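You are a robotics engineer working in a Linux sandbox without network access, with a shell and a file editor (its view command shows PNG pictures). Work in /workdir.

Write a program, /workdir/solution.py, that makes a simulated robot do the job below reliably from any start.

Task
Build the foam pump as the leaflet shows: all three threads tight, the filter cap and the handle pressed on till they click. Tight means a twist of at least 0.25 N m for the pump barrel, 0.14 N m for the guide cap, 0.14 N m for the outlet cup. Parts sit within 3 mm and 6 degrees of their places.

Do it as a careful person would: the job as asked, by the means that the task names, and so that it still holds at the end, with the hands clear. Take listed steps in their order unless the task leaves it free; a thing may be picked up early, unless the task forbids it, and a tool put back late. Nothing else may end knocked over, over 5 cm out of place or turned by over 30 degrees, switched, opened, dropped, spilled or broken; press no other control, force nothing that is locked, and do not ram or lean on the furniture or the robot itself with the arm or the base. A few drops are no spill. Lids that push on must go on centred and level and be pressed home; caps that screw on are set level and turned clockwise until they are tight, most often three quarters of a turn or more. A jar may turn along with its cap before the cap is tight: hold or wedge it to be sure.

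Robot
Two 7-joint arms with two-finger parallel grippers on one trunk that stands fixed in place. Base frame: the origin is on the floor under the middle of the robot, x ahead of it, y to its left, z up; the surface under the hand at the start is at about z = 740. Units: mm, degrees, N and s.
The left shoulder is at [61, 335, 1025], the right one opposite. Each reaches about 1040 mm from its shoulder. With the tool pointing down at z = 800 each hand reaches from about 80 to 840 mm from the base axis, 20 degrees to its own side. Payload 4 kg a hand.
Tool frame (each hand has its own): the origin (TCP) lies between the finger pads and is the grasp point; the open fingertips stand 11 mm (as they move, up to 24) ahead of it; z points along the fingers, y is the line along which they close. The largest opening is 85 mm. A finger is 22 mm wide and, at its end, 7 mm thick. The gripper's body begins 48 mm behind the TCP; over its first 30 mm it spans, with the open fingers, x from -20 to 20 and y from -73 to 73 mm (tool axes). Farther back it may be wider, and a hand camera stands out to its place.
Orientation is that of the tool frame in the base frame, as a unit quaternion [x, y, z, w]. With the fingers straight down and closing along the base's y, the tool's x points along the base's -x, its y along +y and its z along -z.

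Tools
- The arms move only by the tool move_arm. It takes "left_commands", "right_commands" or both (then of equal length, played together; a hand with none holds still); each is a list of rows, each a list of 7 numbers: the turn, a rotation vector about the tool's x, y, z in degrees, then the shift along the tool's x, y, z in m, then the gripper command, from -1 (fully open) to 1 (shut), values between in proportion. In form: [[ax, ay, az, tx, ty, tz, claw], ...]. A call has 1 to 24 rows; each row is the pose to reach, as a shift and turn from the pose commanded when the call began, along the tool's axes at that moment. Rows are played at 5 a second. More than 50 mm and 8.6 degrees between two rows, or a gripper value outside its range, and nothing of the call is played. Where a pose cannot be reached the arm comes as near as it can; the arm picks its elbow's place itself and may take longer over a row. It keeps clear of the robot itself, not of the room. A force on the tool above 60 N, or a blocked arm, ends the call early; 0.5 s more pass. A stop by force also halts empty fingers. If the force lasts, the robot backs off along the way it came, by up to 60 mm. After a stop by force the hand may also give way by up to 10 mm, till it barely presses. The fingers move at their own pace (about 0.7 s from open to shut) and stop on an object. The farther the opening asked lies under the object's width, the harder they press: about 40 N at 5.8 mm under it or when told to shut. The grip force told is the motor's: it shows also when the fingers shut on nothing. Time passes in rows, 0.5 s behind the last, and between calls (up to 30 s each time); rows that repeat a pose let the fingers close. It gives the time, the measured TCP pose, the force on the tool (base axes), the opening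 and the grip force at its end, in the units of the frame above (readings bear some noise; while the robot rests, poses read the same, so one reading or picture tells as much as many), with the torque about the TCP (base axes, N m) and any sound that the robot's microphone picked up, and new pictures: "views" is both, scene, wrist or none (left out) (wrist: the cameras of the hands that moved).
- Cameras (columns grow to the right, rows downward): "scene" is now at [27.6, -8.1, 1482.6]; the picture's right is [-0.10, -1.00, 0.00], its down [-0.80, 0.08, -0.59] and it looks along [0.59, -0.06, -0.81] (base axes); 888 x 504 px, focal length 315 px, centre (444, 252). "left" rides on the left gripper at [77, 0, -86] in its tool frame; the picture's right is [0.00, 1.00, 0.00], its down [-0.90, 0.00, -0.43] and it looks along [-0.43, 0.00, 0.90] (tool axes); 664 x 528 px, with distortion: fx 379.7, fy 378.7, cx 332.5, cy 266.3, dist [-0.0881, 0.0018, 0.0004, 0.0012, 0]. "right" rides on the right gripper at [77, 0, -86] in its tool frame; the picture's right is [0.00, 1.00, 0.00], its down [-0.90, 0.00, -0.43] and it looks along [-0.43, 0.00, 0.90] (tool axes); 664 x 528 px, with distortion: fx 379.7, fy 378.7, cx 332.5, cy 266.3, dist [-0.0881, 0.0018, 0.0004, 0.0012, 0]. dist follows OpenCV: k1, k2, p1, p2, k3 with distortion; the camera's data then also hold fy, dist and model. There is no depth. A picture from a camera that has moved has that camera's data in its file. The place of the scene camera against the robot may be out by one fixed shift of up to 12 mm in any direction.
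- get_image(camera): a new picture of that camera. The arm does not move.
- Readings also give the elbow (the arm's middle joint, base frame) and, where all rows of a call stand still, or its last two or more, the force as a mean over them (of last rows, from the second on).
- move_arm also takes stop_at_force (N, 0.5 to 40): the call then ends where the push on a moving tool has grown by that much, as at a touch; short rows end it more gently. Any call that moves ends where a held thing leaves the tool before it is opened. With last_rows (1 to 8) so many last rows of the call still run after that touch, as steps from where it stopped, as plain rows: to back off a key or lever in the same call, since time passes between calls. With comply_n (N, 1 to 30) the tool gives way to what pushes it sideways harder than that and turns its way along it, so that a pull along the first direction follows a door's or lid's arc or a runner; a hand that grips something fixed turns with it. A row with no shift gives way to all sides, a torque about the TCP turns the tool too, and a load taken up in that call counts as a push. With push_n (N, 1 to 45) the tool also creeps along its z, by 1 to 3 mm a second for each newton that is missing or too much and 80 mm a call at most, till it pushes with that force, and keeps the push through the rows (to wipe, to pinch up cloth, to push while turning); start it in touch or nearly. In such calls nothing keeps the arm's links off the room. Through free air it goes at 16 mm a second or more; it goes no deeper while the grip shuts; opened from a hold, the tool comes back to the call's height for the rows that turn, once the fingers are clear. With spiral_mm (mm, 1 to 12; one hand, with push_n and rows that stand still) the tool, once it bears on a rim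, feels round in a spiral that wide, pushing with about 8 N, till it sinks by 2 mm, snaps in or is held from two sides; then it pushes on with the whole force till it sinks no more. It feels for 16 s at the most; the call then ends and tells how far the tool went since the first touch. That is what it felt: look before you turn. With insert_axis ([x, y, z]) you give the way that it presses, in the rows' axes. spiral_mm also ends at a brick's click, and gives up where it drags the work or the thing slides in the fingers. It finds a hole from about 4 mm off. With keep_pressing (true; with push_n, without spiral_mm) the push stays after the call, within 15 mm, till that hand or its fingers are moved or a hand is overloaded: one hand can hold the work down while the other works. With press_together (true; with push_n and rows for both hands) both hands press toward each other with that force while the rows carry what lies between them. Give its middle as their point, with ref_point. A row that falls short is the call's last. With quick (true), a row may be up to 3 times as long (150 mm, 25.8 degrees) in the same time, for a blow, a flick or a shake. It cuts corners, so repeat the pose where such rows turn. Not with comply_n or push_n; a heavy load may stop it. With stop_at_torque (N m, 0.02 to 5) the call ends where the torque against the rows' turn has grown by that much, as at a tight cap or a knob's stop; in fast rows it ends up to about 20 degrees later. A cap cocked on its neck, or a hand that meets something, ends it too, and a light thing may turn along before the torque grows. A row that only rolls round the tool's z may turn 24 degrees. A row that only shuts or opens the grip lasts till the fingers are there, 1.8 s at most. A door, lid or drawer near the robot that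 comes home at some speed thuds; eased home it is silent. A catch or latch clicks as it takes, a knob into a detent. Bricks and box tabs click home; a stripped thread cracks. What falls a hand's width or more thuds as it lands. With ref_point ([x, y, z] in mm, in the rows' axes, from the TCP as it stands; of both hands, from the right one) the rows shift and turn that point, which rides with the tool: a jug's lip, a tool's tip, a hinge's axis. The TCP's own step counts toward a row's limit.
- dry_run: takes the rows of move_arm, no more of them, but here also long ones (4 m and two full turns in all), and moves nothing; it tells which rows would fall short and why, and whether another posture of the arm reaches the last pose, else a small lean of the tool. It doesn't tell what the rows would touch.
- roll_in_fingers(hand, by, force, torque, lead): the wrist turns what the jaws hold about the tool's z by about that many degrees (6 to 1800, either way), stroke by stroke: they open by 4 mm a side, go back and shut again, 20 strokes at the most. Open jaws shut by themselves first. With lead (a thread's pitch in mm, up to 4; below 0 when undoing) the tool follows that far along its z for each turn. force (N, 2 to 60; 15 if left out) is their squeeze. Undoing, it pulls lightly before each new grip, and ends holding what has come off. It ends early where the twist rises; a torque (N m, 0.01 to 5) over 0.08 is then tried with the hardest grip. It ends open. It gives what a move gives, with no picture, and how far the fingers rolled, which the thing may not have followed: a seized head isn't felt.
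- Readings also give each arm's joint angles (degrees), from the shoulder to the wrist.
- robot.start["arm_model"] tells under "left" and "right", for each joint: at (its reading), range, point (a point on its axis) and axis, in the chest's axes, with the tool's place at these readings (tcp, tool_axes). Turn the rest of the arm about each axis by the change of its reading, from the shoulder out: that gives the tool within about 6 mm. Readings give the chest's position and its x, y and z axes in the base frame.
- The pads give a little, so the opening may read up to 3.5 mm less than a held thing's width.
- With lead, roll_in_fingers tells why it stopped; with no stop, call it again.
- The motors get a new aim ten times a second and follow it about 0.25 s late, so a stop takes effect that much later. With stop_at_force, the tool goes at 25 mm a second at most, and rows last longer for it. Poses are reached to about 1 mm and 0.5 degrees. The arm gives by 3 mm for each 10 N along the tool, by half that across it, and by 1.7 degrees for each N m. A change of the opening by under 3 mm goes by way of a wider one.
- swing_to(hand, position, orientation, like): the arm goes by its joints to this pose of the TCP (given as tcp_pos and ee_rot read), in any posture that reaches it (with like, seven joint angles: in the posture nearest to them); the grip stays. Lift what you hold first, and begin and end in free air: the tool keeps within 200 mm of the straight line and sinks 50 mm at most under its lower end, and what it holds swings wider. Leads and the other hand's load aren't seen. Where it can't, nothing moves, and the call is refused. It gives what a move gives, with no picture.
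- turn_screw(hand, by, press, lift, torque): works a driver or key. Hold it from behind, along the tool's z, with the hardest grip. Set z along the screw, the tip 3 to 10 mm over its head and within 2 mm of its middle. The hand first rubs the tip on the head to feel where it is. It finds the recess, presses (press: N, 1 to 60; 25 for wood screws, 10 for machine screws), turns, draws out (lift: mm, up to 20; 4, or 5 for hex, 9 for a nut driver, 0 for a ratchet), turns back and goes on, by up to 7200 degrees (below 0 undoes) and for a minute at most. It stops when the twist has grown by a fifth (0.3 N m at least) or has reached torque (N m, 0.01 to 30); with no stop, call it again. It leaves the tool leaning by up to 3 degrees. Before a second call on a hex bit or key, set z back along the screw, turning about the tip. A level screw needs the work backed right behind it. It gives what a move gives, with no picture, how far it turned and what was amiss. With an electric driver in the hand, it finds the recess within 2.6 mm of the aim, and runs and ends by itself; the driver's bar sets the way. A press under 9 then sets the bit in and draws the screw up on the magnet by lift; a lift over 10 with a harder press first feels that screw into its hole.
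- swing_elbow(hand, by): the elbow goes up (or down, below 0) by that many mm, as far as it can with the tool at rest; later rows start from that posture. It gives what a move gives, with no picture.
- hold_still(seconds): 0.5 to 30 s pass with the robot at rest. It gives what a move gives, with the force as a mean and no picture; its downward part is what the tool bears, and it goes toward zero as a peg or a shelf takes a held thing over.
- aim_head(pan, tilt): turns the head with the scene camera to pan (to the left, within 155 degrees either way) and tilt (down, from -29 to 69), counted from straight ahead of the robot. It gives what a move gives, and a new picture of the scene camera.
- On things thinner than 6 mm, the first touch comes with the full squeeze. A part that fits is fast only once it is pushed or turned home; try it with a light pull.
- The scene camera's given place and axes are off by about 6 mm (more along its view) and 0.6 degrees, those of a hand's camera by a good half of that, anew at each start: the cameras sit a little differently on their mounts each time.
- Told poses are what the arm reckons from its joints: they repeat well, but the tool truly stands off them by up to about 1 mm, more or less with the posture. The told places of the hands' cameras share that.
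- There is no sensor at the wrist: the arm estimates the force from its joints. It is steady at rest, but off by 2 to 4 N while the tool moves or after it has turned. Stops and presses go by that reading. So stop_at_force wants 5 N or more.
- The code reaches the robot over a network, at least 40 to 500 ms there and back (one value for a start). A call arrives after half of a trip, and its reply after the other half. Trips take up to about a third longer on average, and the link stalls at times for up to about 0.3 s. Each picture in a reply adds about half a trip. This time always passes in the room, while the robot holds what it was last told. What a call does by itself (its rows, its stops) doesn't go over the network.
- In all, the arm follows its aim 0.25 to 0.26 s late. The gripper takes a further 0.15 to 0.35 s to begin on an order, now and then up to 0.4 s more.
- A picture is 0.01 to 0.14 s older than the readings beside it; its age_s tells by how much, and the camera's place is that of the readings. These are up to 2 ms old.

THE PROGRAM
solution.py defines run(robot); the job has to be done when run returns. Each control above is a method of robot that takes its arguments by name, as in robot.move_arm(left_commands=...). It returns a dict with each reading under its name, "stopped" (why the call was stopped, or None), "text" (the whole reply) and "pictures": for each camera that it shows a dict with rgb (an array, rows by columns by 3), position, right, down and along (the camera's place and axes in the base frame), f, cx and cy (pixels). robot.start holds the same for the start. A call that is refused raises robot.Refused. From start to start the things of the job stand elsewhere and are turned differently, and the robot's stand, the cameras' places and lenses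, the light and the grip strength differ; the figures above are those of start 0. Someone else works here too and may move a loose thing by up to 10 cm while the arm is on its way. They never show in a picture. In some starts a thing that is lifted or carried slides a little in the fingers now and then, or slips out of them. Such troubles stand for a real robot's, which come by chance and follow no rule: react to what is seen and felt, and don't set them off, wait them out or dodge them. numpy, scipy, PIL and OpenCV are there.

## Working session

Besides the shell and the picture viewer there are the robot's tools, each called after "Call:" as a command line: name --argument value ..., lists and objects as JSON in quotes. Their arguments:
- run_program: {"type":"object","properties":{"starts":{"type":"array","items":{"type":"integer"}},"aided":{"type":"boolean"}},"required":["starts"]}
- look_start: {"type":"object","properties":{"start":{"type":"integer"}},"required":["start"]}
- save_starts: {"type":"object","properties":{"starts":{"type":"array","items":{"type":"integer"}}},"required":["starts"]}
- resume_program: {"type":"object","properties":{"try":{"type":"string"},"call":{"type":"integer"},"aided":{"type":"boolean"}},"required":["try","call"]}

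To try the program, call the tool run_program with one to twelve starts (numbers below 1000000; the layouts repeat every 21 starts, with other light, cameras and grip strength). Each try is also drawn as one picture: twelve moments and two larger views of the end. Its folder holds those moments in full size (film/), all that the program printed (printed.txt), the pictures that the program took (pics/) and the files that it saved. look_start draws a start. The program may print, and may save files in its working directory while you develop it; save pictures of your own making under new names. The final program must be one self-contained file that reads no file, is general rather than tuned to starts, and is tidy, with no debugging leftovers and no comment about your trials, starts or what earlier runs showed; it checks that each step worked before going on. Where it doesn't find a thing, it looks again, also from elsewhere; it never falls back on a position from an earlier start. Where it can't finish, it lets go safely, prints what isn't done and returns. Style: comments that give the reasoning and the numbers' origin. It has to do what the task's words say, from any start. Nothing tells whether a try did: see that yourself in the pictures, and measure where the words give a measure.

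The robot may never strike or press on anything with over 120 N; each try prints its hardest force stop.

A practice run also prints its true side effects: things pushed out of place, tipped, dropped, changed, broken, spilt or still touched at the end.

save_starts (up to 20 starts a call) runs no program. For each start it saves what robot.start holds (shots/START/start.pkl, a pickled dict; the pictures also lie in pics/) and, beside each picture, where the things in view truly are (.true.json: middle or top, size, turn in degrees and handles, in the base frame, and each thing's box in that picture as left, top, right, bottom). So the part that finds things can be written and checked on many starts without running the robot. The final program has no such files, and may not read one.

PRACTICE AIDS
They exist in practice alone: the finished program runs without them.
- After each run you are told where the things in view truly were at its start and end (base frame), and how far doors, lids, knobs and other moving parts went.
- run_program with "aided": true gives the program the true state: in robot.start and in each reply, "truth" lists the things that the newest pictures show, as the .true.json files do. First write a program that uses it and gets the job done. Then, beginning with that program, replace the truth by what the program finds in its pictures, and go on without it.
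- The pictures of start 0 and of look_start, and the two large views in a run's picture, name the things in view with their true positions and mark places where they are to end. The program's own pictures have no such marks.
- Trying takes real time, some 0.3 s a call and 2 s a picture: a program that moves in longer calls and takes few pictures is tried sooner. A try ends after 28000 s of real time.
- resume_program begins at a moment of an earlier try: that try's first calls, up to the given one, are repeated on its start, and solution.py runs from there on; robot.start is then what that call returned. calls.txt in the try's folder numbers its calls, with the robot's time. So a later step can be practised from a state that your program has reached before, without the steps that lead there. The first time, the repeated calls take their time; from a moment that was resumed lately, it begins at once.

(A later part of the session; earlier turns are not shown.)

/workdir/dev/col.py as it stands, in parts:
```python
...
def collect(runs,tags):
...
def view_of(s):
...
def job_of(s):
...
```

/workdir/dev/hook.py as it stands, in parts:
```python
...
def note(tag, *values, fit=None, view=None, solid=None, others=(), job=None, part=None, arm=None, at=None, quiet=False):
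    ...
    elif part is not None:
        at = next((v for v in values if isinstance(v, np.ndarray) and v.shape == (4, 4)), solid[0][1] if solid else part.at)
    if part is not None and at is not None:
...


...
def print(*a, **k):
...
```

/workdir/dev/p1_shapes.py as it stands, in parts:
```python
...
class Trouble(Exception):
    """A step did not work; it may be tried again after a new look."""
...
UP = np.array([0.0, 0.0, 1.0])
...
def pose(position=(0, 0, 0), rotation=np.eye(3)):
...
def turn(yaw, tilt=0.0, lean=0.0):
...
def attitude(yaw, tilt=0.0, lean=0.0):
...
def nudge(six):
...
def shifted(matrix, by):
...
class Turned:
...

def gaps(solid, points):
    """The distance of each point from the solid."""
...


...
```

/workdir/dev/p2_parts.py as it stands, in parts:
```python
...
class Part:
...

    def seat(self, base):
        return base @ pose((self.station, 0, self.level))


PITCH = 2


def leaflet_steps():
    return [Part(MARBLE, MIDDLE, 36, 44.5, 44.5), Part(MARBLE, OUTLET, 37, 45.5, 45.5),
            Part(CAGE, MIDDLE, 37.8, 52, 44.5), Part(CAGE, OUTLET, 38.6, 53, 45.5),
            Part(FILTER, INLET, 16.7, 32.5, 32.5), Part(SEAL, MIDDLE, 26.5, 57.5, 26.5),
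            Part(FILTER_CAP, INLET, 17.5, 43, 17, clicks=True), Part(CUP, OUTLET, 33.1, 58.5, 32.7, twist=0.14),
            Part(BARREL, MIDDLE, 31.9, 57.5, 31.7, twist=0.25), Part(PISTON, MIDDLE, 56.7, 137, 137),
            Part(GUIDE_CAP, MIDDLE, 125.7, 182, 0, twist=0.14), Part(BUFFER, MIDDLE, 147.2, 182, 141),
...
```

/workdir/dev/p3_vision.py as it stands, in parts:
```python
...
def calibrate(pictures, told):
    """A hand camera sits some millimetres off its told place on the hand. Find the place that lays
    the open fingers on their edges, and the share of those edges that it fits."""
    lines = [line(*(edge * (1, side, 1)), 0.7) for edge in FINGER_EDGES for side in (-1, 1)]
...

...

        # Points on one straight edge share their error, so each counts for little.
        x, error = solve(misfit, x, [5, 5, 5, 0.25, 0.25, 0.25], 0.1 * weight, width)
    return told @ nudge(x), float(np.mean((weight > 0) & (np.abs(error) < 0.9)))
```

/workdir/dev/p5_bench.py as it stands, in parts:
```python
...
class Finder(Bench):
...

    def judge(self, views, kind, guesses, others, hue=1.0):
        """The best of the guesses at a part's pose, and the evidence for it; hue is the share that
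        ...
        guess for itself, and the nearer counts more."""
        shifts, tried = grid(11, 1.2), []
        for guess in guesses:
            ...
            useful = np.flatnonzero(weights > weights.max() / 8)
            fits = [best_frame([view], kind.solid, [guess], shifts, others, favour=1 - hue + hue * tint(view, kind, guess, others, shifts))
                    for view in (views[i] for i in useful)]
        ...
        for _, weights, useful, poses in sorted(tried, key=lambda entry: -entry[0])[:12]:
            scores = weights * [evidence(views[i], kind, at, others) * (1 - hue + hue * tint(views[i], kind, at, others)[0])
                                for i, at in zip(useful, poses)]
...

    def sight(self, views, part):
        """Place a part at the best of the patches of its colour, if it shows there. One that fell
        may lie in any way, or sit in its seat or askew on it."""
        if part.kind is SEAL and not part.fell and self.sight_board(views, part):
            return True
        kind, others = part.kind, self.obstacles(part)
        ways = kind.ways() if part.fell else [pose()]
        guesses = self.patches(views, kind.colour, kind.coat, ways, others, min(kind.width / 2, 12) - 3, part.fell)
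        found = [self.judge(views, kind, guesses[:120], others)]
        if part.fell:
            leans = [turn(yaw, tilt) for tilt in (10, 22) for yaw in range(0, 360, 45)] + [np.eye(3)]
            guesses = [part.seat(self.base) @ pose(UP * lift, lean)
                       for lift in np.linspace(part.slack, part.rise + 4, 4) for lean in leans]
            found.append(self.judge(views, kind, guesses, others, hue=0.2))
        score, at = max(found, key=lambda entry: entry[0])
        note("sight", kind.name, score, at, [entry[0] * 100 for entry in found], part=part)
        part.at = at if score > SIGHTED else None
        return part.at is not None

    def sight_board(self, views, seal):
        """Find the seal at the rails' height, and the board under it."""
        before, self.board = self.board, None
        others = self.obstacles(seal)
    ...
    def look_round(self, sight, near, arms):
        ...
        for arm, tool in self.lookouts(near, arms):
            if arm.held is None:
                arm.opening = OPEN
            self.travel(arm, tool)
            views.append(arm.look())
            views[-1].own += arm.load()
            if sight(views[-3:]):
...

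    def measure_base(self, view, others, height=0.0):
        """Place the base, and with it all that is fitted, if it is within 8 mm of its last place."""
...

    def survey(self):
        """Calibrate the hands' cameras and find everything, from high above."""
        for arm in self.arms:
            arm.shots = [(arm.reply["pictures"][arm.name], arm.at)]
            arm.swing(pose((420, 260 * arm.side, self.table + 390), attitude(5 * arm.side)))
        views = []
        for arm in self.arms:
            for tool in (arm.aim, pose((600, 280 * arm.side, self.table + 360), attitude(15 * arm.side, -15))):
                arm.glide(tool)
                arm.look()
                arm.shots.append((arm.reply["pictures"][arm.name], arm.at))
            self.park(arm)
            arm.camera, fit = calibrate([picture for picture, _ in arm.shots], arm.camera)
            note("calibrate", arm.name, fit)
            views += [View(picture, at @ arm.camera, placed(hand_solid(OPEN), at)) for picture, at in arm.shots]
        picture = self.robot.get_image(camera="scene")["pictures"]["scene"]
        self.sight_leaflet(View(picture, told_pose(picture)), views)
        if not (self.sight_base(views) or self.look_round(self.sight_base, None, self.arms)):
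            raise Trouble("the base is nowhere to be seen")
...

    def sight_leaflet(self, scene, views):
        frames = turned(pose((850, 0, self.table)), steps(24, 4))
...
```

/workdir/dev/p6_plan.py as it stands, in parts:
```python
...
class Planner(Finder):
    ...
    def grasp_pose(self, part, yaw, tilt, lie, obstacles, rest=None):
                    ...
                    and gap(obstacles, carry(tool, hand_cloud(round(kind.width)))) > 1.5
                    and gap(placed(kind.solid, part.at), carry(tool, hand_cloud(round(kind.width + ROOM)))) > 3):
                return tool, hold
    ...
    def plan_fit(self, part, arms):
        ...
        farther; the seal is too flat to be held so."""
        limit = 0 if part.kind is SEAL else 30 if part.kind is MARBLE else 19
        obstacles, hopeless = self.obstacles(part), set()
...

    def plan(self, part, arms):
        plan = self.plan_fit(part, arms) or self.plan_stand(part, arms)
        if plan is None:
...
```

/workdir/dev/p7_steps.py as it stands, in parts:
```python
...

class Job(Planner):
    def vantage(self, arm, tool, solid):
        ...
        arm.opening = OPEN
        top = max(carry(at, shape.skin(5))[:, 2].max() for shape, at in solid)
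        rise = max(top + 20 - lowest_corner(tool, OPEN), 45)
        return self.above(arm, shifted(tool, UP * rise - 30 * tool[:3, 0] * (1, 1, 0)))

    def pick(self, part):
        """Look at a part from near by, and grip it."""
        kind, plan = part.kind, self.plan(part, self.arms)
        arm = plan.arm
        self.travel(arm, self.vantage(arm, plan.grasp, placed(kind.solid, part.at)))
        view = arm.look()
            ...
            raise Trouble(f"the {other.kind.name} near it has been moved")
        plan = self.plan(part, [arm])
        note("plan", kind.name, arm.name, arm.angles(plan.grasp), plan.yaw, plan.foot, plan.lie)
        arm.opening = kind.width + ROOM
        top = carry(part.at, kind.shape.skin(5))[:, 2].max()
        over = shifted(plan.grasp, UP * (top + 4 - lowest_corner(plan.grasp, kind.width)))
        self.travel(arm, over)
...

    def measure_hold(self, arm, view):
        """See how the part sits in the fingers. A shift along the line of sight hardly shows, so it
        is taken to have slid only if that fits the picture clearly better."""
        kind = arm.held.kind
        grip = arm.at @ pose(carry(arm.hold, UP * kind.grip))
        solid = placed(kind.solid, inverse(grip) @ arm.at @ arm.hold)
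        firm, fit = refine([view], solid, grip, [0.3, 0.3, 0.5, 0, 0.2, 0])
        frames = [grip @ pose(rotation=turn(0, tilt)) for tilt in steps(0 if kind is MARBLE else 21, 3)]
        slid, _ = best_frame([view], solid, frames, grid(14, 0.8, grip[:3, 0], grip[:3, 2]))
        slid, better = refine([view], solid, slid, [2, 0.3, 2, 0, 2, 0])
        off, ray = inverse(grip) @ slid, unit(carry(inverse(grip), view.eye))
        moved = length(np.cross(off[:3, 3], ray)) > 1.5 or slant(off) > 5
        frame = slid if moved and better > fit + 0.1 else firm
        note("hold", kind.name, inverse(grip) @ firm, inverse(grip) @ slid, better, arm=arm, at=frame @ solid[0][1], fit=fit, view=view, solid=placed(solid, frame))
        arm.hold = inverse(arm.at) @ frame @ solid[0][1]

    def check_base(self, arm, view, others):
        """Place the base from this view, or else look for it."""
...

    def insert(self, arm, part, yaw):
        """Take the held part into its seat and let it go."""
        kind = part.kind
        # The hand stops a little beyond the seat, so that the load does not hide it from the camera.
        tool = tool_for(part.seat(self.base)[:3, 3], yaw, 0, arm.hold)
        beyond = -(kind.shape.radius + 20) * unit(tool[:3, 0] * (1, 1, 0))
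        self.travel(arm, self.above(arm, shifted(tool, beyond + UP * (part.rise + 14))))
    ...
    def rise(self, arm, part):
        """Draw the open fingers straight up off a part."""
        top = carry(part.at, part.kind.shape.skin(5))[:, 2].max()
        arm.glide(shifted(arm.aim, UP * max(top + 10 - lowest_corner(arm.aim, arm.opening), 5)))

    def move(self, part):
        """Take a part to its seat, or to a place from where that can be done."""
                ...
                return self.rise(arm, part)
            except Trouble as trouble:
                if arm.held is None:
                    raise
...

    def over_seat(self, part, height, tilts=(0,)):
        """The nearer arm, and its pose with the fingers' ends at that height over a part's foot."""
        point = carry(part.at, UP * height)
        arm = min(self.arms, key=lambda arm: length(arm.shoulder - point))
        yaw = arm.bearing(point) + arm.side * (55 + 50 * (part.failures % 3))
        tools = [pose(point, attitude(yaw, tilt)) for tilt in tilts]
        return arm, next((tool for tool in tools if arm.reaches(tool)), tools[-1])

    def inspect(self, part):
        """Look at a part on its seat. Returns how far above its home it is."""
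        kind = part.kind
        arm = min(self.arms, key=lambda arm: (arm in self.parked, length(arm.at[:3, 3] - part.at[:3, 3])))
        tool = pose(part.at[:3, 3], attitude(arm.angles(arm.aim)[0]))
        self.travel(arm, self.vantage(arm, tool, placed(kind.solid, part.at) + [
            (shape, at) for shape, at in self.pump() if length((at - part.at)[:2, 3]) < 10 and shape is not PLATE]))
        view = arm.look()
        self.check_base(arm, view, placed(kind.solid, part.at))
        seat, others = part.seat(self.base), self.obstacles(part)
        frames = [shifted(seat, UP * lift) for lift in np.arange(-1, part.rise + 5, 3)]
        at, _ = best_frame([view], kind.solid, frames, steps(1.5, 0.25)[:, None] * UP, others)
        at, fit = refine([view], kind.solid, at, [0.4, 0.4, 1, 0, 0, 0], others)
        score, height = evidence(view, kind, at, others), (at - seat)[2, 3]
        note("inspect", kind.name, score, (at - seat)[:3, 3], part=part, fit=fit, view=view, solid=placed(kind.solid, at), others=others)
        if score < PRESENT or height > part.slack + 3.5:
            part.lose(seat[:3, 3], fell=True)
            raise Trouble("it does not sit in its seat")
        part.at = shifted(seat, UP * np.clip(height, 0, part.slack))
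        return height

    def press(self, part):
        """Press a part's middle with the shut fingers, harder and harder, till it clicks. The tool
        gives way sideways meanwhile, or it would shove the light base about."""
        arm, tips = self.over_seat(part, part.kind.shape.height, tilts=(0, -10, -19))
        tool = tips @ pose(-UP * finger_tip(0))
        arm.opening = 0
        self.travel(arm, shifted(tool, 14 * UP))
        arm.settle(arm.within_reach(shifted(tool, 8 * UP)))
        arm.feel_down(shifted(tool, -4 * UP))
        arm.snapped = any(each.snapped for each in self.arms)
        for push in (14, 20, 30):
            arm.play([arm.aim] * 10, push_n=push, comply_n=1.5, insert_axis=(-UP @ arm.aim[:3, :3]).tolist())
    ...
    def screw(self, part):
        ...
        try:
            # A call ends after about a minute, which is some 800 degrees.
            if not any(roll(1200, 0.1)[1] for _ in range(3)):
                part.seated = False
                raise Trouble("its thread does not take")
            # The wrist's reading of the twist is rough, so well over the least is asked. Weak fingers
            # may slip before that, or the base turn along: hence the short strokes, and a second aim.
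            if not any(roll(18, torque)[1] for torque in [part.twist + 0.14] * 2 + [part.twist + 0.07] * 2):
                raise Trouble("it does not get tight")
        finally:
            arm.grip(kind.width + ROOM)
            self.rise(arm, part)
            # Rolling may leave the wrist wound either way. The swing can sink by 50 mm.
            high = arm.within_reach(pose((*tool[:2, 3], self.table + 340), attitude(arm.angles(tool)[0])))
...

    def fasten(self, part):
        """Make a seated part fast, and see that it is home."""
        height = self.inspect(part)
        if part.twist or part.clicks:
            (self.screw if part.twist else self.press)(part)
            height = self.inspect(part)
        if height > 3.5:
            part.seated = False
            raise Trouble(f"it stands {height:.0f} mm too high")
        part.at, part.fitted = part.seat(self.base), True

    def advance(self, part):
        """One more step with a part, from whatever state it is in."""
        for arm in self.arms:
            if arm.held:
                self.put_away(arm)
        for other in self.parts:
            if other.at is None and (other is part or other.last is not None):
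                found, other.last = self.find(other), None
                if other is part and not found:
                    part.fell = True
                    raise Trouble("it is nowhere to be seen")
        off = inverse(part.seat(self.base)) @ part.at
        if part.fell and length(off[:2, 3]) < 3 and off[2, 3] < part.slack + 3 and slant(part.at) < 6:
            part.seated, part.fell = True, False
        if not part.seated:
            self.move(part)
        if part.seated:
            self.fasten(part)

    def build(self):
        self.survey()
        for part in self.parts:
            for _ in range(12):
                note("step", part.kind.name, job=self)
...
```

```bash
cd /workdir/dev; python3 lg.py 019_start12 168 171 | cut -c1-330; python3 - <<'E'
import pickle,numpy as np
L=pickle.load(open('/workdir/runs/021_start65/log.pkl','rb'))
for e in L:
    if 'reply' in e and (131<=e['call']<=137 or 208<=e['call']<=213):
        r=e['reply'];h='left' if 'left_commands' in e['kw'] else 'right';n='filter cap' if e['call']<200 else 'piston'
        t=[t for t in r.get('truth',[]) if t['name']==n]
        if t: print(e['call'],r[h+'_tcp_pos'],np.round(np.subtract(t[0]['centre'],r[h+'_tcp_pos']),1),t[0]['tilt'],t[0]['yaw'],r[h+'_grip_width'])
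E
ls ../runs/020_start42/pics | tr '\n' ' '
```

```text
168 move l 2.5s 2r [ 7.2 -0.1 39.5] {'stop_at_force': 9} [778.2, 256.3, 831.2] w 69.1 g 0.1 F [0.4, -1.2, 1.0]  
169 move l 1.6s 1r [0. 0. 0.]  [778.3, 256.3, 831.7] w 49.9 g 18.0 F [0.7, -1.1, 0.9]  
   # grip pump barrel 49.90 18.00 [ 0.7 -1.1  0.9]
170 move l 2.6s 24r [ 215.2 -136.5 -111.4]  [770.4, 241.5, 939.1] w 41.3 g 0.1 F [-0.3, -1.6, -0.1] stopped in row 9 (left hand): the held thing left the tool; the commanded pose is now the measured one 
   # step pump barrel
171 move l 2.2s 7r [ 39.9   6.7 -38.5]  [727.2, 225.1, 970.8] w 85.2 g 0.1 F [0.5, -0.6, 0.0]  
131 [668.5, -314.9, 770.6] [ -0.5   0.9 -15.6] 0 -40.0 63.2
132 [668.5, -314.9, 770.7] [ -0.5   0.9 -15.7] 0 -40.0 44.4
133 [641.1, -44.3, 828.6] [ -1.1   1.3 -10.6] 1 -41.0 43.9
134 [641.1, -44.3, 828.7] [ -1.1   1.3 -10.7] 1 -41.0 43.9
135 [605.2, -23.2, 812.1] [ -1.2   1.2 -10.1] 0 -41.0 43.9
136 [605.9, -23.2, 785.2] [ -0.9   1.2 -10.2] 0 -41.0 43.9
137 [605.9, -23.3, 785.1] [ -0.9   1.3 -12.1] 0 -41.0 57.3
208 [719.3, 93.2, 853.5] [  2.7   1.8 -50.5] 0 -97.0 30.4
209 [719.3, 93.2, 853.8] [  2.7   1.8 -50.8] 0 -97.0 12.0
210 [627.4, -85.9, 1004.8] [  2.6  -0.1 -53.8] 0 -125.0 11.5
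211 [627.4, -85.8, 1004.8] [  2.6  -0.2 -53.8] 0 -125.0 11.5
212 [601.3, -99.8, 995.4] [  2.7  -0.2 -53.4] 0 -125.0 11.5
213 [601.6, -100.4, 936.4] [  2.4   0.4 -53.4] 0 -125.0 11.5
000_left.json 000_left.png 000_right.json 000_right.png 000_scene.json 000_scene.png 004_left.json 004_left.png 007_left.json 007_left.png 011_right.json 011_right.png 013_right.json 013_right.png 016_scene.json 016_scene.png 019_left.json 019_left.png 022_left.json 022_left.png 028_left.json 028_left.png 039_left.json 039_left.png 041_left.json 041_left.png 048_left.json 048_left.png 056_left.json 056_left.png 059_left.json 059_left.png 065_left.json 065_left.png 074_left.json 074_left.png 076_left.json 076_left.png 084_left.json 084_left.png 091_left.json 091_left.png 095_right.json 095_right.png 103_right.json 103_right.png 114_right.json 114_right.png 118_left.json 118_left.png 125_left.json 125_left.png 131_left.json 131_left.png 135_right.json 135_right.png 141_right.json 141_right.png 148_right.json 148_right.png 160_left.json 160_left.png 163_right.json 163_right.png 169_right.json 169_right.png 176_right.json 176_right.png 192_right.json 192_right.png 195_left.json 195_left.png 202_left.json 202_left.png 209_left.json 209_left.png 222_left.json 222_left.png 224_left.json 224_left.png 233_left.json 233_left.png 235_left.json 235_left.png 241_left.json 241_left.png 251_left.json 251_left.png 254_right.json 254_right.png 261_right.json 261_right.png 263_right.json 263_right.png 268_right.json 268_right.png 274_right.json 274_right.png 291_left.json 291_left.png 294_right.json 294_right.png 296_right.json 296_right.png 298_right.json 298_right.png 303_right.json 303_right.png 309_right.json 309_right.png 315_right.json 315_right.png 317_right.json 317_right.png 322_right.json 322_right.png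 328_right.json 328_right.png 337_left.json 337_left.png 
```

```bash
cd /workdir/dev; grep -h " leaflet " ../runs/0{18,19,21}*/notes.txt | awk '{printf "%s ",$3}'; echo; grep -h " calibrate " ../runs/0{18,19,21}*/notes.txt | awk '{printf "%s ",$4}'; echo; for t in measure inspect sight; do grep -h "] $t " ../runs/0{18,19,21}*/notes.txt | grep -v "sight base" | python3 -c "
import sys,re,collections
d=collections.defaultdict(list)
for l in sys.stdin:
    m=re.match(r'\S+ \S+ ([a-z ]+) (-?\d+\.?\d*)',l);d[m[1]].append(float(m[2]))
print('$t',{k:(sorted(v)[:3],sorted(v)[len(v)//2]) for k,v in d.items()})"; done; cat s1.py | head -50; cat s2.py
```

```text
0.75 0.76 0.84 0.76 0.85 0.74 0.79 0.80 0.79 0.75 0.84 0.80 0.82 0.83 0.77 0.82 0.84 0.85 
0.97 0.97 0.91 0.96 0.97 0.95 0.95 0.92 0.96 0.96 0.92 0.96 0.96 0.95 0.96 0.95 0.96 0.95 0.93 0.97 0.94 0.95 0.96 0.95 0.96 0.94 0.95 0.97 0.95 0.95 0.94 0.95 0.96 0.96 0.95 0.96 
measure {'marble': ([0.75, 0.77, 0.77], 0.81), 'valve cage': ([0.09, 0.15, 0.7], 0.84), 'air filter': ([0.59, 0.59, 0.65], 0.68), 'barrel seal': ([0.74, 0.74, 0.74], 0.78), 'filter cap': ([0.04, 0.19, 0.67], 0.71), 'outlet cup': ([0.16, 0.64, 0.67], 0.7), 'pump barrel': ([0.71, 0.72, 0.75], 0.76), 'piston': ([0.68, 0.7, 0.7], 0.73), 'guide cap': ([0.7, 0.7, 0.71], 0.75), 'rubber buffer': ([0.72, 0.72, 0.73], 0.75), 'pump handle': ([0.27, 0.67, 0.68], 0.74)}
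inspect {'marble': ([0.74, 0.75, 0.75], 0.82), 'valve cage': ([0.58, 0.62, 0.62], 0.67), 'air filter': ([0.54, 0.58, 0.58], 0.61), 'barrel seal': ([0.7, 0.75, 0.76], 0.83), 'filter cap': ([0.5, 0.51, 0.53], 0.59), 'outlet cup': ([0.58, 0.59, 0.59], 0.61), 'pump barrel': ([0.57, 0.58, 0.59], 0.63), 'piston': ([0.25, 0.34, 0.68], 0.75), 'guide cap': ([0.55, 0.57, 0.61], 0.64), 'rubber buffer': ([0.56, 0.57, 0.58], 0.61), 'pump handle': ([0.53, 0.54, 0.56], 0.63)}
sight {'guide cap': ([0.78, 0.78, 0.78], 0.81), 'barrel seal': ([0.69, 0.7, 0.7], 0.81), 'pump barrel': ([0.77, 0.78, 0.78], 0.79), 'pump handle': ([0.76, 0.77, 0.77], 0.83), 'filter cap': ([0.73, 0.73, 0.74], 0.76), 'outlet cup': ([0.66, 0.67, 0.68], 0.7), 'rubber buffer': ([0.8, 0.81, 0.81], 0.83), 'valve cage': ([0.36, 0.36, 0.36], 0.77), 'marble': ([0.7, 0.72, 0.73], 0.77), 'piston': ([0.41, 0.43, 0.5], 0.74), 'air filter': ([0.74, 0.75, 0.76], 0.8)}
exec(open('t_common.py').read())
data=pickle.load(open('/tmp/starts.pkl','rb'))
class R:
    def __init__(s,i): s.start=shot(i)[0]
last={};ims=[]
def note(tag,*v,**k): last[tag]=v
for i in range(int(sys.argv[1]),41,int(sys.argv[2])):
    V=[View(pic,at@cam,placed(hand_solid(85),at)) for j,h,pic,at,cam,T in data if j==i];T=[d[5] for d in data if d[0]==i][0]
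    b=Finder(R(i));t0=time.time();out=[];sc=[]
    p=R(i).start['pictures']['scene'];b.sight_leaflet(View(p,told_pose(p)),V)
    ok=b.sight_base(V);tb=[t for t in T if t['name']=='foam pump base'][0]
    if not ok or length(b.base[:2,3]-tb['centre'][:2])>7 or abs(heading(b.base[:3,0])-tb['yaw'])>3: out.append(f"BASE {last['sight base'][0]:.2f} {b.base[:2,3] if ok else ''} {heading(b.base[:3,0]) if ok else 0:.0f}");b.base=pose((*tb['centre'][:2],740),turn(tb['yaw']))
    for part in sorted(b.parts,key=lambda part: (part.kind in (PISTON, FILTER), -part.kind.shape.radius)):
        k=part.kind;ok=b.sight(V,part);_,s,at=last['sight'][:3];at=part.at if ok else at
        tr=[np.array([*t['centre'][:2],t['foot_top_z'][0]]) for t in T if t['name']==k.name]
        tr=[x for x in tr if all(q is part or q.at is None or length(q.at[:3,3]-x)>11 for q in b.parts)]
        vis=max([v.sees(x+k.shape.skin(5),b.obstacles(part)).mean() for v in V for x in tr],default=0)
        e=min([length(at[:3,3]-x) for x in tr],default=999) if at is not None else 999
        if k is SEAL and b.board is not None:
            tb=[t for t in T if t['name']=='parts board'][0];eb=length(carry(b.board,np.array([50.5,0,0]))[:2]-tb['centre'][:2]);out.append(f"bd{last['sight'][3]:.2f}"+(f' BOARD e{eb:.0f}' if eb>11 else ''))
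        if (ok and e>=11) or (not ok and vis>.7):
            w=at if ok else pose(tr[0]);v=max(V,key=lambda v:v.sees(carry(w,k.coat)).mean()/v.pixel_size(w[:3,3]));ims.append(overlay(v,placed(k.solid,w),size=180,label=f'{i} {k.name[-6:]} {s:.2f}'))
        if ok and e<11: sc.append(s)
        elif ok: out.append(f'FALSE {k.name} {s:.2f} {at[:3,3].round()} e{e:.0f} vis{vis:.1f}')
        elif vis>.7: out.append(f'miss {k.name} {s:.2f} e{e:.0f}')
    print(i,f"{time.time()-t0:.0f}s b{last['sight base'][0]:.2f} n{len(sc)} min{min(sc):.2f}",'; '.join(out),flush=True)
sheet(ims,8,f'/tmp/m{sys.argv[1]}.png')
# offline: candidates for the weak kinds with the rest of the world known
exec(open('t_common.py').read())
KINDS={k.name:k for k in (BARREL,CUP,GUIDE_CAP,FILTER_CAP,HANDLE,SEAL,PISTON,BUFFER,CAGE,MARBLE,FILTER)}
data=pickle.load(open('/tmp/starts.pkl','rb'))
class R:
    def __init__(s,i): s.start=shot(i)[0]
def world(i,without=()):
    V=[View(pic,at@cam,placed(hand_solid(85),at)) for j,h,pic,at,cam,T in data if j==i];T=[d[5] for d in data if d[0]==i][0]
    b=Finder(R(i));by={t['name']:t for t in T};used=[]
    for p in b.parts:
        c=[t for t in T if t['name']==p.kind.name and not any(t is u for u in used)]
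        p.true=None
        if c:
            used.append(c[0]);p.true=pose((*c[0]['centre'][:2],c[0]['foot_top_z'][0]))
            if p.kind not in without: p.at=p.true
    t=by['foam pump base'];b.base=pose((*t['centre'][:2],740),turn(t['yaw']))
    if 'parts board' in by and 'barrel seal' in by:
        d=np.subtract(by['parts board']['centre'],by['barrel seal']['centre']);b.board=pose((*by['barrel seal']['centre'][:2],740),turn(np.degrees(np.arctan2(d[1],d[0]))))
    if 'leaflet' in by:
        t=by['leaflet'];b.leaflet=placed(LEAFLET,pose((*t['centre'][:2],740),turn(t['yaw']+90))@pose((-96.5,0,0)))
    return b,V,T
if __name__=='__main__' and sys.argv[0]=='s2.py':
  k=dict(m=MARBLE,f=FILTER,p=PISTON)[sys.argv[1]];ims=[]
  for i in range(0,41):
    b,V,T=world(i,(k,))
    if i==0: print([t for t in T if t['name']=='leaflet'])
    tr=[p.true[:3,3] for p in b.parts if p.kind is k and p.true is not None]
    c=b.sight(V,k.solid,k.colour,[pose()],b.obstacles())
    bad=[e for e in c if not tr or min(length(e[1][:3,3]-x) for x in tr)>25][:1]
    for s,f in bad:
        if s>.45:
            v=min([v for v in V if v.sees(f[None,:3,3]+8*UP,b.obstacles())[0]] or V,key=lambda v:length(v.eye-f[:3,3]))
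            ims.append(overlay(v,placed(k.solid,f),size=150,label=f'{i} F{s*100:.0f}'))
    for x in tr:
        s=max([e[0] for e in c if length(e[1][:3,3]-x)<5],default=0);vs=[v for v in V if v.sees(x[None]+8*UP,b.obstacles())[0]]
        if vs and s<.55: ims.append(overlay(min(vs,key=lambda v:length(v.eye-x)),placed(k.solid,pose(x)),size=150,label=f'{i} T{s*100:.0f}'))
  sheet(ims[:50],10,f'/tmp/m{sys.argv[1]}.png');print(len(ims))
```

```bash
cd /workdir/dev; python3 - <<'E'
def sub(f,a,b,n=1):
    s=open(f).read();assert s.count(a)>=1,(f,a);open(f,'w').write(s.replace(a,b) if n==0 else s.replace(a,b,n))
def cut(f,a,b,new):
    s=open(f).read();i=s.index(a);j=s.index(b,i) if b else len(s);open(f,'w').write(s[:i]+new+s[j:])

sub('p1_shapes.py','''def gaps(solid, points):''','''def top(solid):
    """The height of its highest point."""
    return max(carry(at, shape.skin(5))[:, 2].max() for shape, at in solid)


def gaps(solid, points):''')

sub('p2_parts.py','''    def seat(self, base):
        return base @ pose((self.station, 0, self.level))
''','''    def seat(self, base):
        return base @ pose((self.station, 0, self.level))

    def perches(self, base, tilts):
        """Poses on its seat, from home up to the mouth, leaning by these angles to any side."""
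        middle = UP * self.kind.shape.height / 2
        return [self.seat(base) @ pose(middle + UP * lift, turn(yaw, tilt)) @ pose(-middle)
                for lift in np.arange(0, self.rise + 7, 3 if tilts == [0] else 6)
                for tilt in tilts for yaw in (range(0, 360, 45) if tilt else [0])]

    def solid(self):
        return placed(self.kind.solid, self.at)
''')

cut('p5_bench.py','''        if part.fell:
            leans''','''    def sight_board''','''        if part.fell:
            found.append(self.judge(views, kind, part.perches(self.base, [0]), others, hue=0.2))
        score, at = max(found, key=lambda entry: entry[0])
        note("sight", kind.name, score, at, [entry[0] * 100 for entry in found], part=part)
        if score < SIGHTED:
            return False
        # From afar, where a part on the seat stands is known better than it is seen.
        seat = part.seat(self.base)
        part.seated = at is not found[0][1]
        part.at = pose((*seat[:2, 3], at[2, 3])) if part.seated else at
        return True

''')
sub('p5_bench.py','''        may lie in any way, or sit in its seat or askew on it."""''','''        may lie in any way, or have landed on its seat."""''')

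cut('p5_bench.py','''    def survey(self):''','''        if not (self.sight_base(views)''','''    def survey(self):
        """Calibrate the hands' cameras and find everything, from high above."""
        shots, views = {}, []
        for arm in self.arms:
            shots[arm] = [(arm.reply["pictures"][arm.name], arm.at)]
            arm.swing(pose((420, 260 * arm.side, self.table + 390), attitude(5 * arm.side)))
        for arm in self.arms:
            for tool in (arm.aim, pose((600, 280 * arm.side, self.table + 360), attitude(15 * arm.side, -15))):
                arm.glide(tool)
                arm.look()
                shots[arm].append((arm.reply["pictures"][arm.name], arm.at))
            self.park(arm)
            arm.camera = calibrate([picture for picture, _ in shots[arm]], arm.camera)
            views += [View(picture, at @ arm.camera, placed(hand_solid(OPEN), at)) for picture, at in shots[arm]]
        if not any(self.sight_leaflet(pan, views) for pan in (0, 25, -25)):
            raise Trouble("the leaflet, which the hands must keep clear of, is nowhere to be seen")
''')
cut('p5_bench.py','''    def sight_leaflet''',None,'''    def sight_leaflet(self, pan, views):
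        """Find the leaflet at the back of the table with the head's camera; the hands' views correct it."""
        picture = self.robot.aim_head(pan=pan, tilt=50)["pictures"]["scene"]
        scene = View(picture, told_pose(picture))
        frames = turned(pose((850, 0, self.table)), steps(24, 4))
        frame, score = best_frame([scene], SHEET, frames, grid(300, 7), blur=2)
        frame, _ = best_frame([scene] + views, SHEET, turned(frame, steps(4, 1)), grid(30, 2), blur=1)
        note("leaflet", score, frame)
        self.leaflet = placed(LEAFLET, frame)
        return score > SIGHTED
''')
sub('p3_vision.py','''    the open fingers on their edges, and the share of those edges that it fits."""''','''    the open fingers on their edges."""''')
sub('p3_vision.py','''        x, error = solve(misfit, x, [5, 5, 5, 0.25, 0.25, 0.25], 0.1 * weight, width)
    return told @ nudge(x), float(np.mean((weight > 0) & (np.abs(error) < 0.9)))''','''        x, _ = solve(misfit, x, [5, 5, 5, 0.25, 0.25, 0.25], 0.1 * weight, width)
    return told @ nudge(x)''')

sub('p6_plan.py','limit = 0 if part.kind is SEAL','limit = 5 if part.kind is SEAL')
sub('p6_plan.py','gap(placed(kind.solid, part.at), carry','gap(part.solid(), carry')
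sub('p6_plan.py','''    def plan(self, part, arms):
        plan = self.plan_fit(part, arms) or self.plan_stand(part, arms)''','''    def plan(self, part, arms, aside):
        plan = None if aside else self.plan_fit(part, arms)
        plan = plan or self.plan_stand(part, arms)''')

f='p7_steps.py'
sub(f,'''        top = max(carry(at, shape.skin(5))[:, 2].max() for shape, at in solid)
        rise = max(top + 20''','''        rise = max(top(solid) + 20''')
sub(f,'def pick(self, part):','def pick(self, part, aside):')
sub(f,'self.plan(part, self.arms)','self.plan(part, self.arms, aside)')
sub(f,'self.plan(part, [arm])','self.plan(part, [arm], aside)')
sub(f,'plan.grasp, placed(kind.solid, part.at)))','plan.grasp, part.solid()))')
sub(f,'''        top = carry(part.at, kind.shape.skin(5))[:, 2].max()
        over = shifted(plan.grasp, UP * (top + 4''','''        over = shifted(plan.grasp, UP * (top(part.solid()) + 4''')
sub(f,'''        top = carry(part.at, part.kind.shape.skin(5))[:, 2].max()
        arm.glide(shifted(arm.aim, UP * max(top + 10''','''        arm.glide(shifted(arm.aim, UP * max(top(part.solid()) + 10''')
cut(f,'''    def measure_hold''','''    def check_base''','''    def measure_hold(self, arm, view):
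        """See how the part sits in the fingers. The grip is known better than one picture can show
        it, so the part is taken to have slid only if that fits the picture clearly better."""
        kind = arm.held.kind
        grip = arm.at @ pose(carry(arm.hold, UP * kind.grip))
        solid = placed(kind.solid, inverse(grip) @ arm.at @ arm.hold)
        firm, fit = refine([view], solid, grip, [0.3, 0.3, 0.5, 0, 0.2, 0])
        frames = [grip @ pose(rotation=turn(0, tilt)) for tilt in steps(0 if kind is MARBLE else 21, 3)]
        slid, _ = best_frame([view], solid, frames, grid(14, 0.8, grip[:3, 0], grip[:3, 2]))
        slid, better = refine([view], solid, slid, [2, 0.3, 2, 0, 2, 0])
        frame = slid if better > fit + 0.08 else firm
        note("hold", kind.name, inverse(grip) @ firm, inverse(grip) @ slid, better, arm=arm, at=frame @ solid[0][1], fit=fit, view=view, solid=placed(solid, frame))
        arm.hold = inverse(arm.at) @ frame @ solid[0][1]

''')
sub(f,'''    def insert(self, arm, part, yaw):
        """Take the held part into its seat and let it go."""''','''    def insert(self, arm, part, yaw, offset):
        """Take the held part into its seat, aiming off by offset in the tool's axes, and let it go."""''')
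sub(f,'''        tool = tool_for(part.seat(self.base)[:3, 3], yaw, 0, arm.hold)
        # Where the fingers''','''        tool = tool_for(part.seat(self.base)[:3, 3], yaw, 0, arm.hold) @ pose((*offset, 0))
        # Where the fingers''')
cut(f,'''    def move(self, part):''','''            except Trouble as trouble:
                if arm.held is None''','''    def move(self, part, aside=False):
        """Take a part to its seat, or to a free place from where that can be done."""
        plan = self.pick(part, aside)
        arm = plan.arm
        if plan.foot is not None:
            return self.set_down(arm, part, plan.foot, plan.yaw, plan.lie)
        # The closest fits leave 0.5 mm, about the error of a look, which is largest along the tool's x.
        for offset in ((0, 0), (0, 0), (-0.9, 0), (0.9, 0), (0, -0.9), (0, 0.9)):
            try:
                self.insert(arm, part, plan.yaw, offset)
                return self.rise(arm, part)
''')
cut(f,'''    def over_seat''','''        arm.opening = kind.width + ROOM
        over = shifted(tool, UP * (kind.shape.height''','''    def over_seat(self, part, height, tilts=(0,)):
        """The nearer arm, and its pose with the fingers' ends at that height over a part's seat."""
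        point = carry(part.seat(self.base), UP * height)
        arm = min(self.arms, key=lambda arm: length(arm.shoulder - point))
        yaw = arm.bearing(point) + arm.side * (55 + 50 * (part.failures % 3))
        tools = [pose(point, attitude(yaw, tilt)) for tilt in tilts]
        return arm, next((tool for tool in tools if arm.reaches(tool)), tools[-1])

    def inspect(self, part):
        """Look at a part on its seat and place it. Returns how far its top is above where it belongs."""
        kind = part.kind
        arm = min(self.arms, key=lambda arm: (arm in self.parked, length(arm.at[:3, 3] - part.at[:3, 3])))
        tool = pose(part.at[:3, 3], attitude(arm.angles(arm.aim)[0]))
        stack = [(shape, at) for shape, at in self.pump() if length((at - part.at)[:2, 3]) < 10 and shape is not PLATE]
        self.travel(arm, self.vantage(arm, tool, part.solid() + stack))
        view = arm.look()
        self.check_base(arm, view, part.solid())
        seat, others = part.seat(self.base), self.obstacles(part)
        at, _ = best_frame([view], kind.solid, part.perches(self.base, [0]), steps(1.5, 0.25)[:, None] * UP, others)
        at, fit = refine([view], kind.solid, at, [0.4, 0.4, 1, 0, 0, 0], others)
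        score = evidence(view, kind, at, others)
        if kind is not MARBLE and (score < SIGHTED or (at - seat)[2, 3] > part.slack + HOME):
            cocked, _ = best_frame([view], kind.solid, part.perches(self.base, [9, 20]), grid(4, 1), others)
            cocked, _ = refine([view], kind.solid, cocked, [2, 2, 2, 3, 3, 0], others)
            note("cocked", kind.name, evidence(view, kind, cocked, others), cocked, score, at, part=part)
            score, at = max((score, at), (evidence(view, kind, cocked, others), cocked), key=lambda entry: entry[0])
        note("inspect", kind.name, score, (at - seat)[:3, 3], part=part, fit=fit, view=view, solid=placed(kind.solid, at), others=others)
        if score < PRESENT:
            part.lose(seat[:3, 3], fell=True)
            raise Trouble("it does not sit in its seat")
        part.at = at
        return top(part.solid()) - top(placed(kind.solid, seat))

    def press(self, part):
        """Press a part down with the fingertips: a ring on both sides, anything else in its middle.
        A catch is pressed harder and harder till it clicks. The tool gives way sideways meanwhile,
        or it would shove the light base about."""
        kind = part.kind
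        arm, tips = self.over_seat(part, kind.shape.height, tilts=(0, -10, -19))
        arm.opening = kind.width - 10 if kind in (SEAL, BUFFER) else 0
        tool = tips @ pose(-UP * finger_tip(arm.opening))
        over = shifted(tool, UP * (max(top(part.solid()), self.table + part.mouth) + 6 - tips[2, 3]))
        self.travel(arm, shifted(over, 6 * UP))
        arm.settle(arm.within_reach(over))
        arm.feel_down(shifted(tool, -2 * UP))
        arm.snapped = any(each.snapped for each in self.arms)
        for push in (14, 20, 30) if part.clicks else ():
            arm.play([arm.aim] * 10, push_n=push, comply_n=1.5, insert_axis=(-UP @ arm.aim[:3, :3]).tolist())
            note("press", push, (arm.at - tool)[:3, 3], arm.reply[arm.name + "_wrist_force"], arm.reply.get("heard"), part=part)
            if arm.snapped:
                break
        arm.glide(shifted(arm.aim, UP * ((over - arm.aim)[2, 3] + 20)))
        if part.clicks and not arm.snapped:
            raise Trouble("it does not click")

    def screw(self, part, height):
        """Run a part that stands so much too high down its thread with a light twist, then tighten it."""
        kind = part.kind
        arm, tips = self.over_seat(part, kind.grip - kind.depth + (part.slack + np.clip(height, 0, part.slack)) / 2)
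        tool = tips @ pose(-UP * finger_tip(kind.width))
        for other in self.parts:
            if other.at is not None and not other.seated and any(
                    gap(other.solid(), carry(sweep, hand_cloud(round(kind.width + ROOM)))) < 8
                    for sweep in turned(tool, range(0, 360, 15))):
                self.move(other, aside=True)
                raise Trouble(f"the {other.kind.name} stood where the hand has to turn")
''')
cut(f,'''            # A call ends after about a minute''','''            # The wrist's reading''','''            # A call ends after about a minute, which is some 800 degrees.
            total, stopped = 0, False
            while not stopped and total < 2000:
                rolled, stopped = roll(1200, 0.1)
                total += max(rolled, 200)
            if not stopped:
                part.seated = False
                raise Trouble("its thread does not take")
            if height - PITCH * total / 360 > HOME:
                roll(-total, 0.3)
                raise Trouble("it jams on its thread and is turned back")
''')
cut(f,'''    def fasten''','''    def build''','''    def fasten(self, part):
        """Make a seated part fast, and see that it is home. A thread must start level; anything
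        else that hangs on the way is helped down."""
        height = self.inspect(part)
        if part.twist and height < part.slack + HOME:
            self.screw(part, height)
            height = self.inspect(part)
        elif not part.twist and (part.clicks or height > HOME) and part.kind is not MARBLE and part.failures % 4 < 3:
            self.press(part)
            height = self.inspect(part)
        elif part.clicks:
            height = max(height, part.slack + HOME)
        if height > HOME:
            part.seated, part.fell = False, True
            raise Trouble(f"it stands {height:.0f} mm too high")
        part.at, part.fitted = part.seat(self.base), True

    def advance(self, part):
        """One more step with a part, from whatever state it is in."""
        for arm in self.arms:
            if arm.held:
                self.put_away(arm)
        for other in self.parts:
            if other.at is None and (other is part or other.last is not None):
                found, other.last = self.find(other), None
                if other is part and not found:
                    part.fell = True
                    raise Trouble("it is nowhere to be seen")
        if not part.seated:
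            self.move(part)
        if part.seated:
            self.fasten(part)

''')
sub(f,'''class Job(Planner):''','''HOME = 3  # how much too high a fitted part may be


class Job(Planner):''')
E
grep -n "fasten" -A22 p7_steps.py | head -40
```

```text
257:    def fasten(self, part):
258-        """Make a seated part fast, and see that it is home. A thread must start level; anything
259-        else that hangs on the way is helped down."""
260-        height = self.inspect(part)
261-        if part.twist and height < part.slack + HOME:
262-            self.screw(part, height)
263-            height = self.inspect(part)
264-        elif not part.twist and (part.clicks or height > HOME) and part.kind is not MARBLE and part.failures % 4 < 3:
265-            self.press(part)
266-            height = self.inspect(part)
267-        elif part.clicks:
268-            height = max(height, part.slack + HOME)
269-        if height > HOME:
270-            part.seated, part.fell = False, True
271-            raise Trouble(f"it stands {height:.0f} mm too high")
272-        part.at, part.fitted = part.seat(self.base), True
273-
274-    def advance(self, part):
275-        """One more step with a part, from whatever state it is in."""
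276-        for arm in self.arms:
277-            if arm.held:
278-                self.put_away(arm)
279-        for other in self.parts:
--
288:            self.fasten(part)
289-
290-    def build(self):
291-        self.survey()
292-        for part in self.parts:
293-            for _ in range(12):
294-                note("step", part.kind.name, job=self)
295-                try:
296-                    self.advance(part)
297-                except (Trouble, self.robot.Refused) as trouble:
298-                    print(f"{part.kind.name}: {trouble}")
299-                    part.failures += 1
300-                if part.fitted:
301-                    break
302-            else:
303-                raise Trouble(f"the {part.kind.name} could not be fitted")
```

```bash
cd /workdir/dev; cat > ed.py <<'E'
def sub(f,a,b,n=1):
    s=open(f).read();assert s.count(a)>=1,(f,a);open(f,'w').write(s.replace(a,b) if n==0 else s.replace(a,b,n))
def cut(f,a,b,new):
    s=open(f).read();i=s.index(a);j=s.index(b,i) if b else len(s);open(f,'w').write(s[:i]+new+s[j:])
E
python3 - <<'E'
from ed import *
f='p5_bench.py'
cut(f,'''    def sight(self, views, part):''','''    def sight_board''','''    def sight(self, views, part):
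        """Place a part at the best of the patches of its colour, if it shows there. One that fell
        may lie in any way."""
        if part.kind is SEAL and not part.fell and self.sight_board(views, part):
            return True
        kind, others = part.kind, self.obstacles(part)
        ways = kind.ways() if part.fell else [pose()]
        guesses = self.patches(views, kind.colour, kind.coat, ways, others, min(kind.width / 2, 12) - 3, part.fell)
        score, at = self.judge(views, kind, guesses[:120], others)
        note("sight", kind.name, score, at, part=part)
        part.at = at if score > SIGHTED else None
        return part.at is not None

''')
cut(f,'''    def judge(self''','''        shifts, tried''','''    def judge(self, views, kind, guesses, others):
        """The best of the guesses at a part's pose, and the evidence for it, colour included. From afar
        the cameras disagree by up to 10 mm, so each view shifts a guess for itself; the nearer counts more."""
''')
sub(f,'favour=1 - hue + hue * tint(view, kind, guess, others, shifts))','favour=tint(view, kind, guess, others, shifts))')
sub(f,'* (1 - hue + hue * tint(views[i], kind, at, others)[0])','* tint(views[i], kind, at, others)[0]')
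sub(f,'''    def measure_base(self''','''    def measure_seated(self, part, view):
        """Place a part that is on its seat: upright at any height, or else cocked. False if it is not there."""
        kind, seat, others = part.kind, part.seat(self.base), self.obstacles(part)
        found = []
        for tilts, shifts, free in (([0], steps(1.5, 0.25)[:, None] * UP, [0.4, 0.4, 1, 0, 0, 0]),
                                    ([9, 20], grid(4, 1), [2, 2, 2, 3, 3, 0])):
            at, _ = best_frame([view], kind.solid, part.perches(self.base, tilts), shifts, others)
            at, fit = refine([view], kind.solid, at, free, others)
            found.append((evidence(view, kind, at, others) * (0.7 + 0.3 * tint(view, kind, at, others)[0]), at))
            note("seated", kind.name, found[-1][0], inverse(seat) @ at, part=part, fit=fit, view=view, solid=placed(kind.solid, at), others=others, at=at)
            if kind is MARBLE or found[0][0] > SIGHTED and (at - seat)[2, 3] < part.slack + HOME:
                break
        score, part.at = max(found, key=lambda entry: entry[0])
        return score > PRESENT

    def measure_base(self''')
sub('p2_parts.py','''PITCH = 2
''','''PITCH = 2
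HOME = 3  # how far off its place the task lets a part be
''')
f='p7_steps.py'
sub(f,'''HOME = 3  # how much too high a fitted part may be


''','')
cut(f,'''        seat, others = part.seat(self.base), self.obstacles(part)
        at, _ = best''','''    def press''','''        seat = part.seat(self.base)
        if not self.measure_seated(part, view):
            part.lose(seat[:3, 3], fell=True)
            raise Trouble("it does not sit in its seat")
        return top(part.solid()) - top(placed(part.kind.solid, seat))

''')
sub(f,'''belongs."""
        kind = part.kind
''','''belongs."""
''')
sub(f,'''        arm.snapped = any(each.snapped for each in self.arms)
        for push in (14, 20, 30) if part.clicks else ():''','''        arm.snapped = any(each.snapped for each in self.arms)
        for push in (14, 20, 30) if part.clicks and (arm.at - tool)[2, 3] < part.slack + HOME else ():''')
sub(f,'''        if part.clicks and not arm.snapped:
            raise Trouble("it does not click")
''','')
cut(f,'''            total, stopped = 0, False''','''            if height - PITCH''','''            total = 0
            for _ in range(3):
                rolled, stopped = roll(1200, 0.1)
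                total += rolled
                if stopped:
                    break
            else:
                part.seated = False
                raise Trouble("its thread does not take")
''')
sub(f,'roll(-total, 0.3)','roll(-total - 30, 0.3)')
cut(f,'''        elif not part.twist and''','''        part.at, part.fitted =''','''        elif part.clicks or height > HOME and not part.twist and part.kind is not MARBLE:
            self.press(part)
            height = self.inspect(part)
        if height > HOME:
            part.seated, part.fell = False, True
            raise Trouble(f"it stands {height:.0f} mm too high")
        if part.clicks and not any(arm.snapped for arm in self.arms):
            raise Trouble("it does not click")
''')
sub(f,'''                if arm.held is None:
                    raise
''','''                if arm.held is None:
                    if part.at is None and length((arm.at - part.seat(self.base))[:2, 3]) < 70:
                        part.try_seat(self.base)
                    raise
''')
sub(f,'''                    part.fell = True
                    raise Trouble("it is nowhere to be seen")''','''                    part.try_seat(self.base)
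                    raise Trouble("it is nowhere on the table")''')
sub('p2_parts.py','''    def perches(''','''    def try_seat(self, base):
        """A lost part may have landed on its seat: the next look there will tell."""
        self.at, self.seated = shifted(self.seat(base), UP * self.rise), True

    def perches(''')
sub('hook.py',"at = next((v for v in values if isinstance(v, np.ndarray) and v.shape == (4, 4)), solid[0][1] if solid else part.at)","at = at if at is not None else next((v for v in values if isinstance(v, np.ndarray) and v.shape == (4, 4)), solid[0][1] if solid else part.at)")
E
cat > f4.py <<'E'
# evidence on the seat: for the part that is there, and for the next ones that are not
from col import *
import collections
from multiprocessing import Pool
cv2.setNumThreads(1)
S=[s for s in collect(['018','019','021_start6'],('inspect',))]
def one(i):
    s=S[i];j=job_of(s);v,a=view_of(s);N=[]
    for q in j.parts:
        if q.fitted: q.at=q.seat(j.base)
    globals()['note']=lambda tag,*v,**k:N.append(v)
    part=[q for q in j.parts if q.seated and not q.fitted][0];j.measure_seated(part,v)
    out=[(part.kind.name,'there',max(n[1] for n in N),len(N),top(part.solid())-top(placed(part.kind.solid,part.seat(j.base))),s['run'],s['call'])]
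    if part.at[2,3]-part.seat(j.base)[2,3]<2:
        part.fitted=True;part.at=part.seat(j.base);nx=[q for q in j.parts if not q.fitted and q.station==part.station]
        if nx:
            N.clear();j.measure_seated(nx[0],v);out.append((nx[0].kind.name,'absent',max(n[1] for n in N),len(N),0,s['run'],s['call']))
    return out
t0=time.time()
with Pool(2) as P: Rs=sum(P.map(one,range(len(S))),[])
G=collections.defaultdict(list)
for r in Rs: G[r[:2]].append(r)
for k,rs in sorted(G.items()):
    sc=np.sort([r[2] for r in rs]);h=np.array([r[4] for r in rs]);lo=h[h<3.5]
    print(k,len(rs),np.round(sc[:3] if k[1]=='there' else sc[::-1][:4],2).tolist(),round(float(np.median(sc)),2),*((sum(r[3]>1 for r in rs),'h',np.round([lo.min(),np.median(lo),lo.max()],1),np.round(np.sort(h[h>=3.5])[[0,-1]],1) if (h>=3.5).any() else '') if k[1]=='there' else ()))
print(time.time()-t0)
E
export OMP_NUM_THREADS=1 OPENBLAS_NUM_THREADS=1; timeout 570 python3 f4.py
```

```text
multiprocessing.pool.RemoteTraceback: 
"""
Traceback (most recent call last):
  File "/workdir/dev/f4.py", line 13, in one
    out=[(part.kind.name,'there',max(n[1] for n in N),len(N),top(part.solid())-top(placed(part.kind.solid,part.seat(j.base))),s['run'],s['call'])]
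                                 ~~~^^^^^^^^^^^^^^^^^
ValueError: max() iterable argument is empty
"""

The above exception was the direct cause of the following exception:

Traceback (most recent call last):
  File "/workdir/dev/f4.py", line 20, in <module>
    with Pool(2) as P: Rs=sum(P.map(one,range(len(S))),[])
                              ~~~~~^^^^^^^^^^^^^^^^^^^
ValueError: max() iterable argument is empty
```

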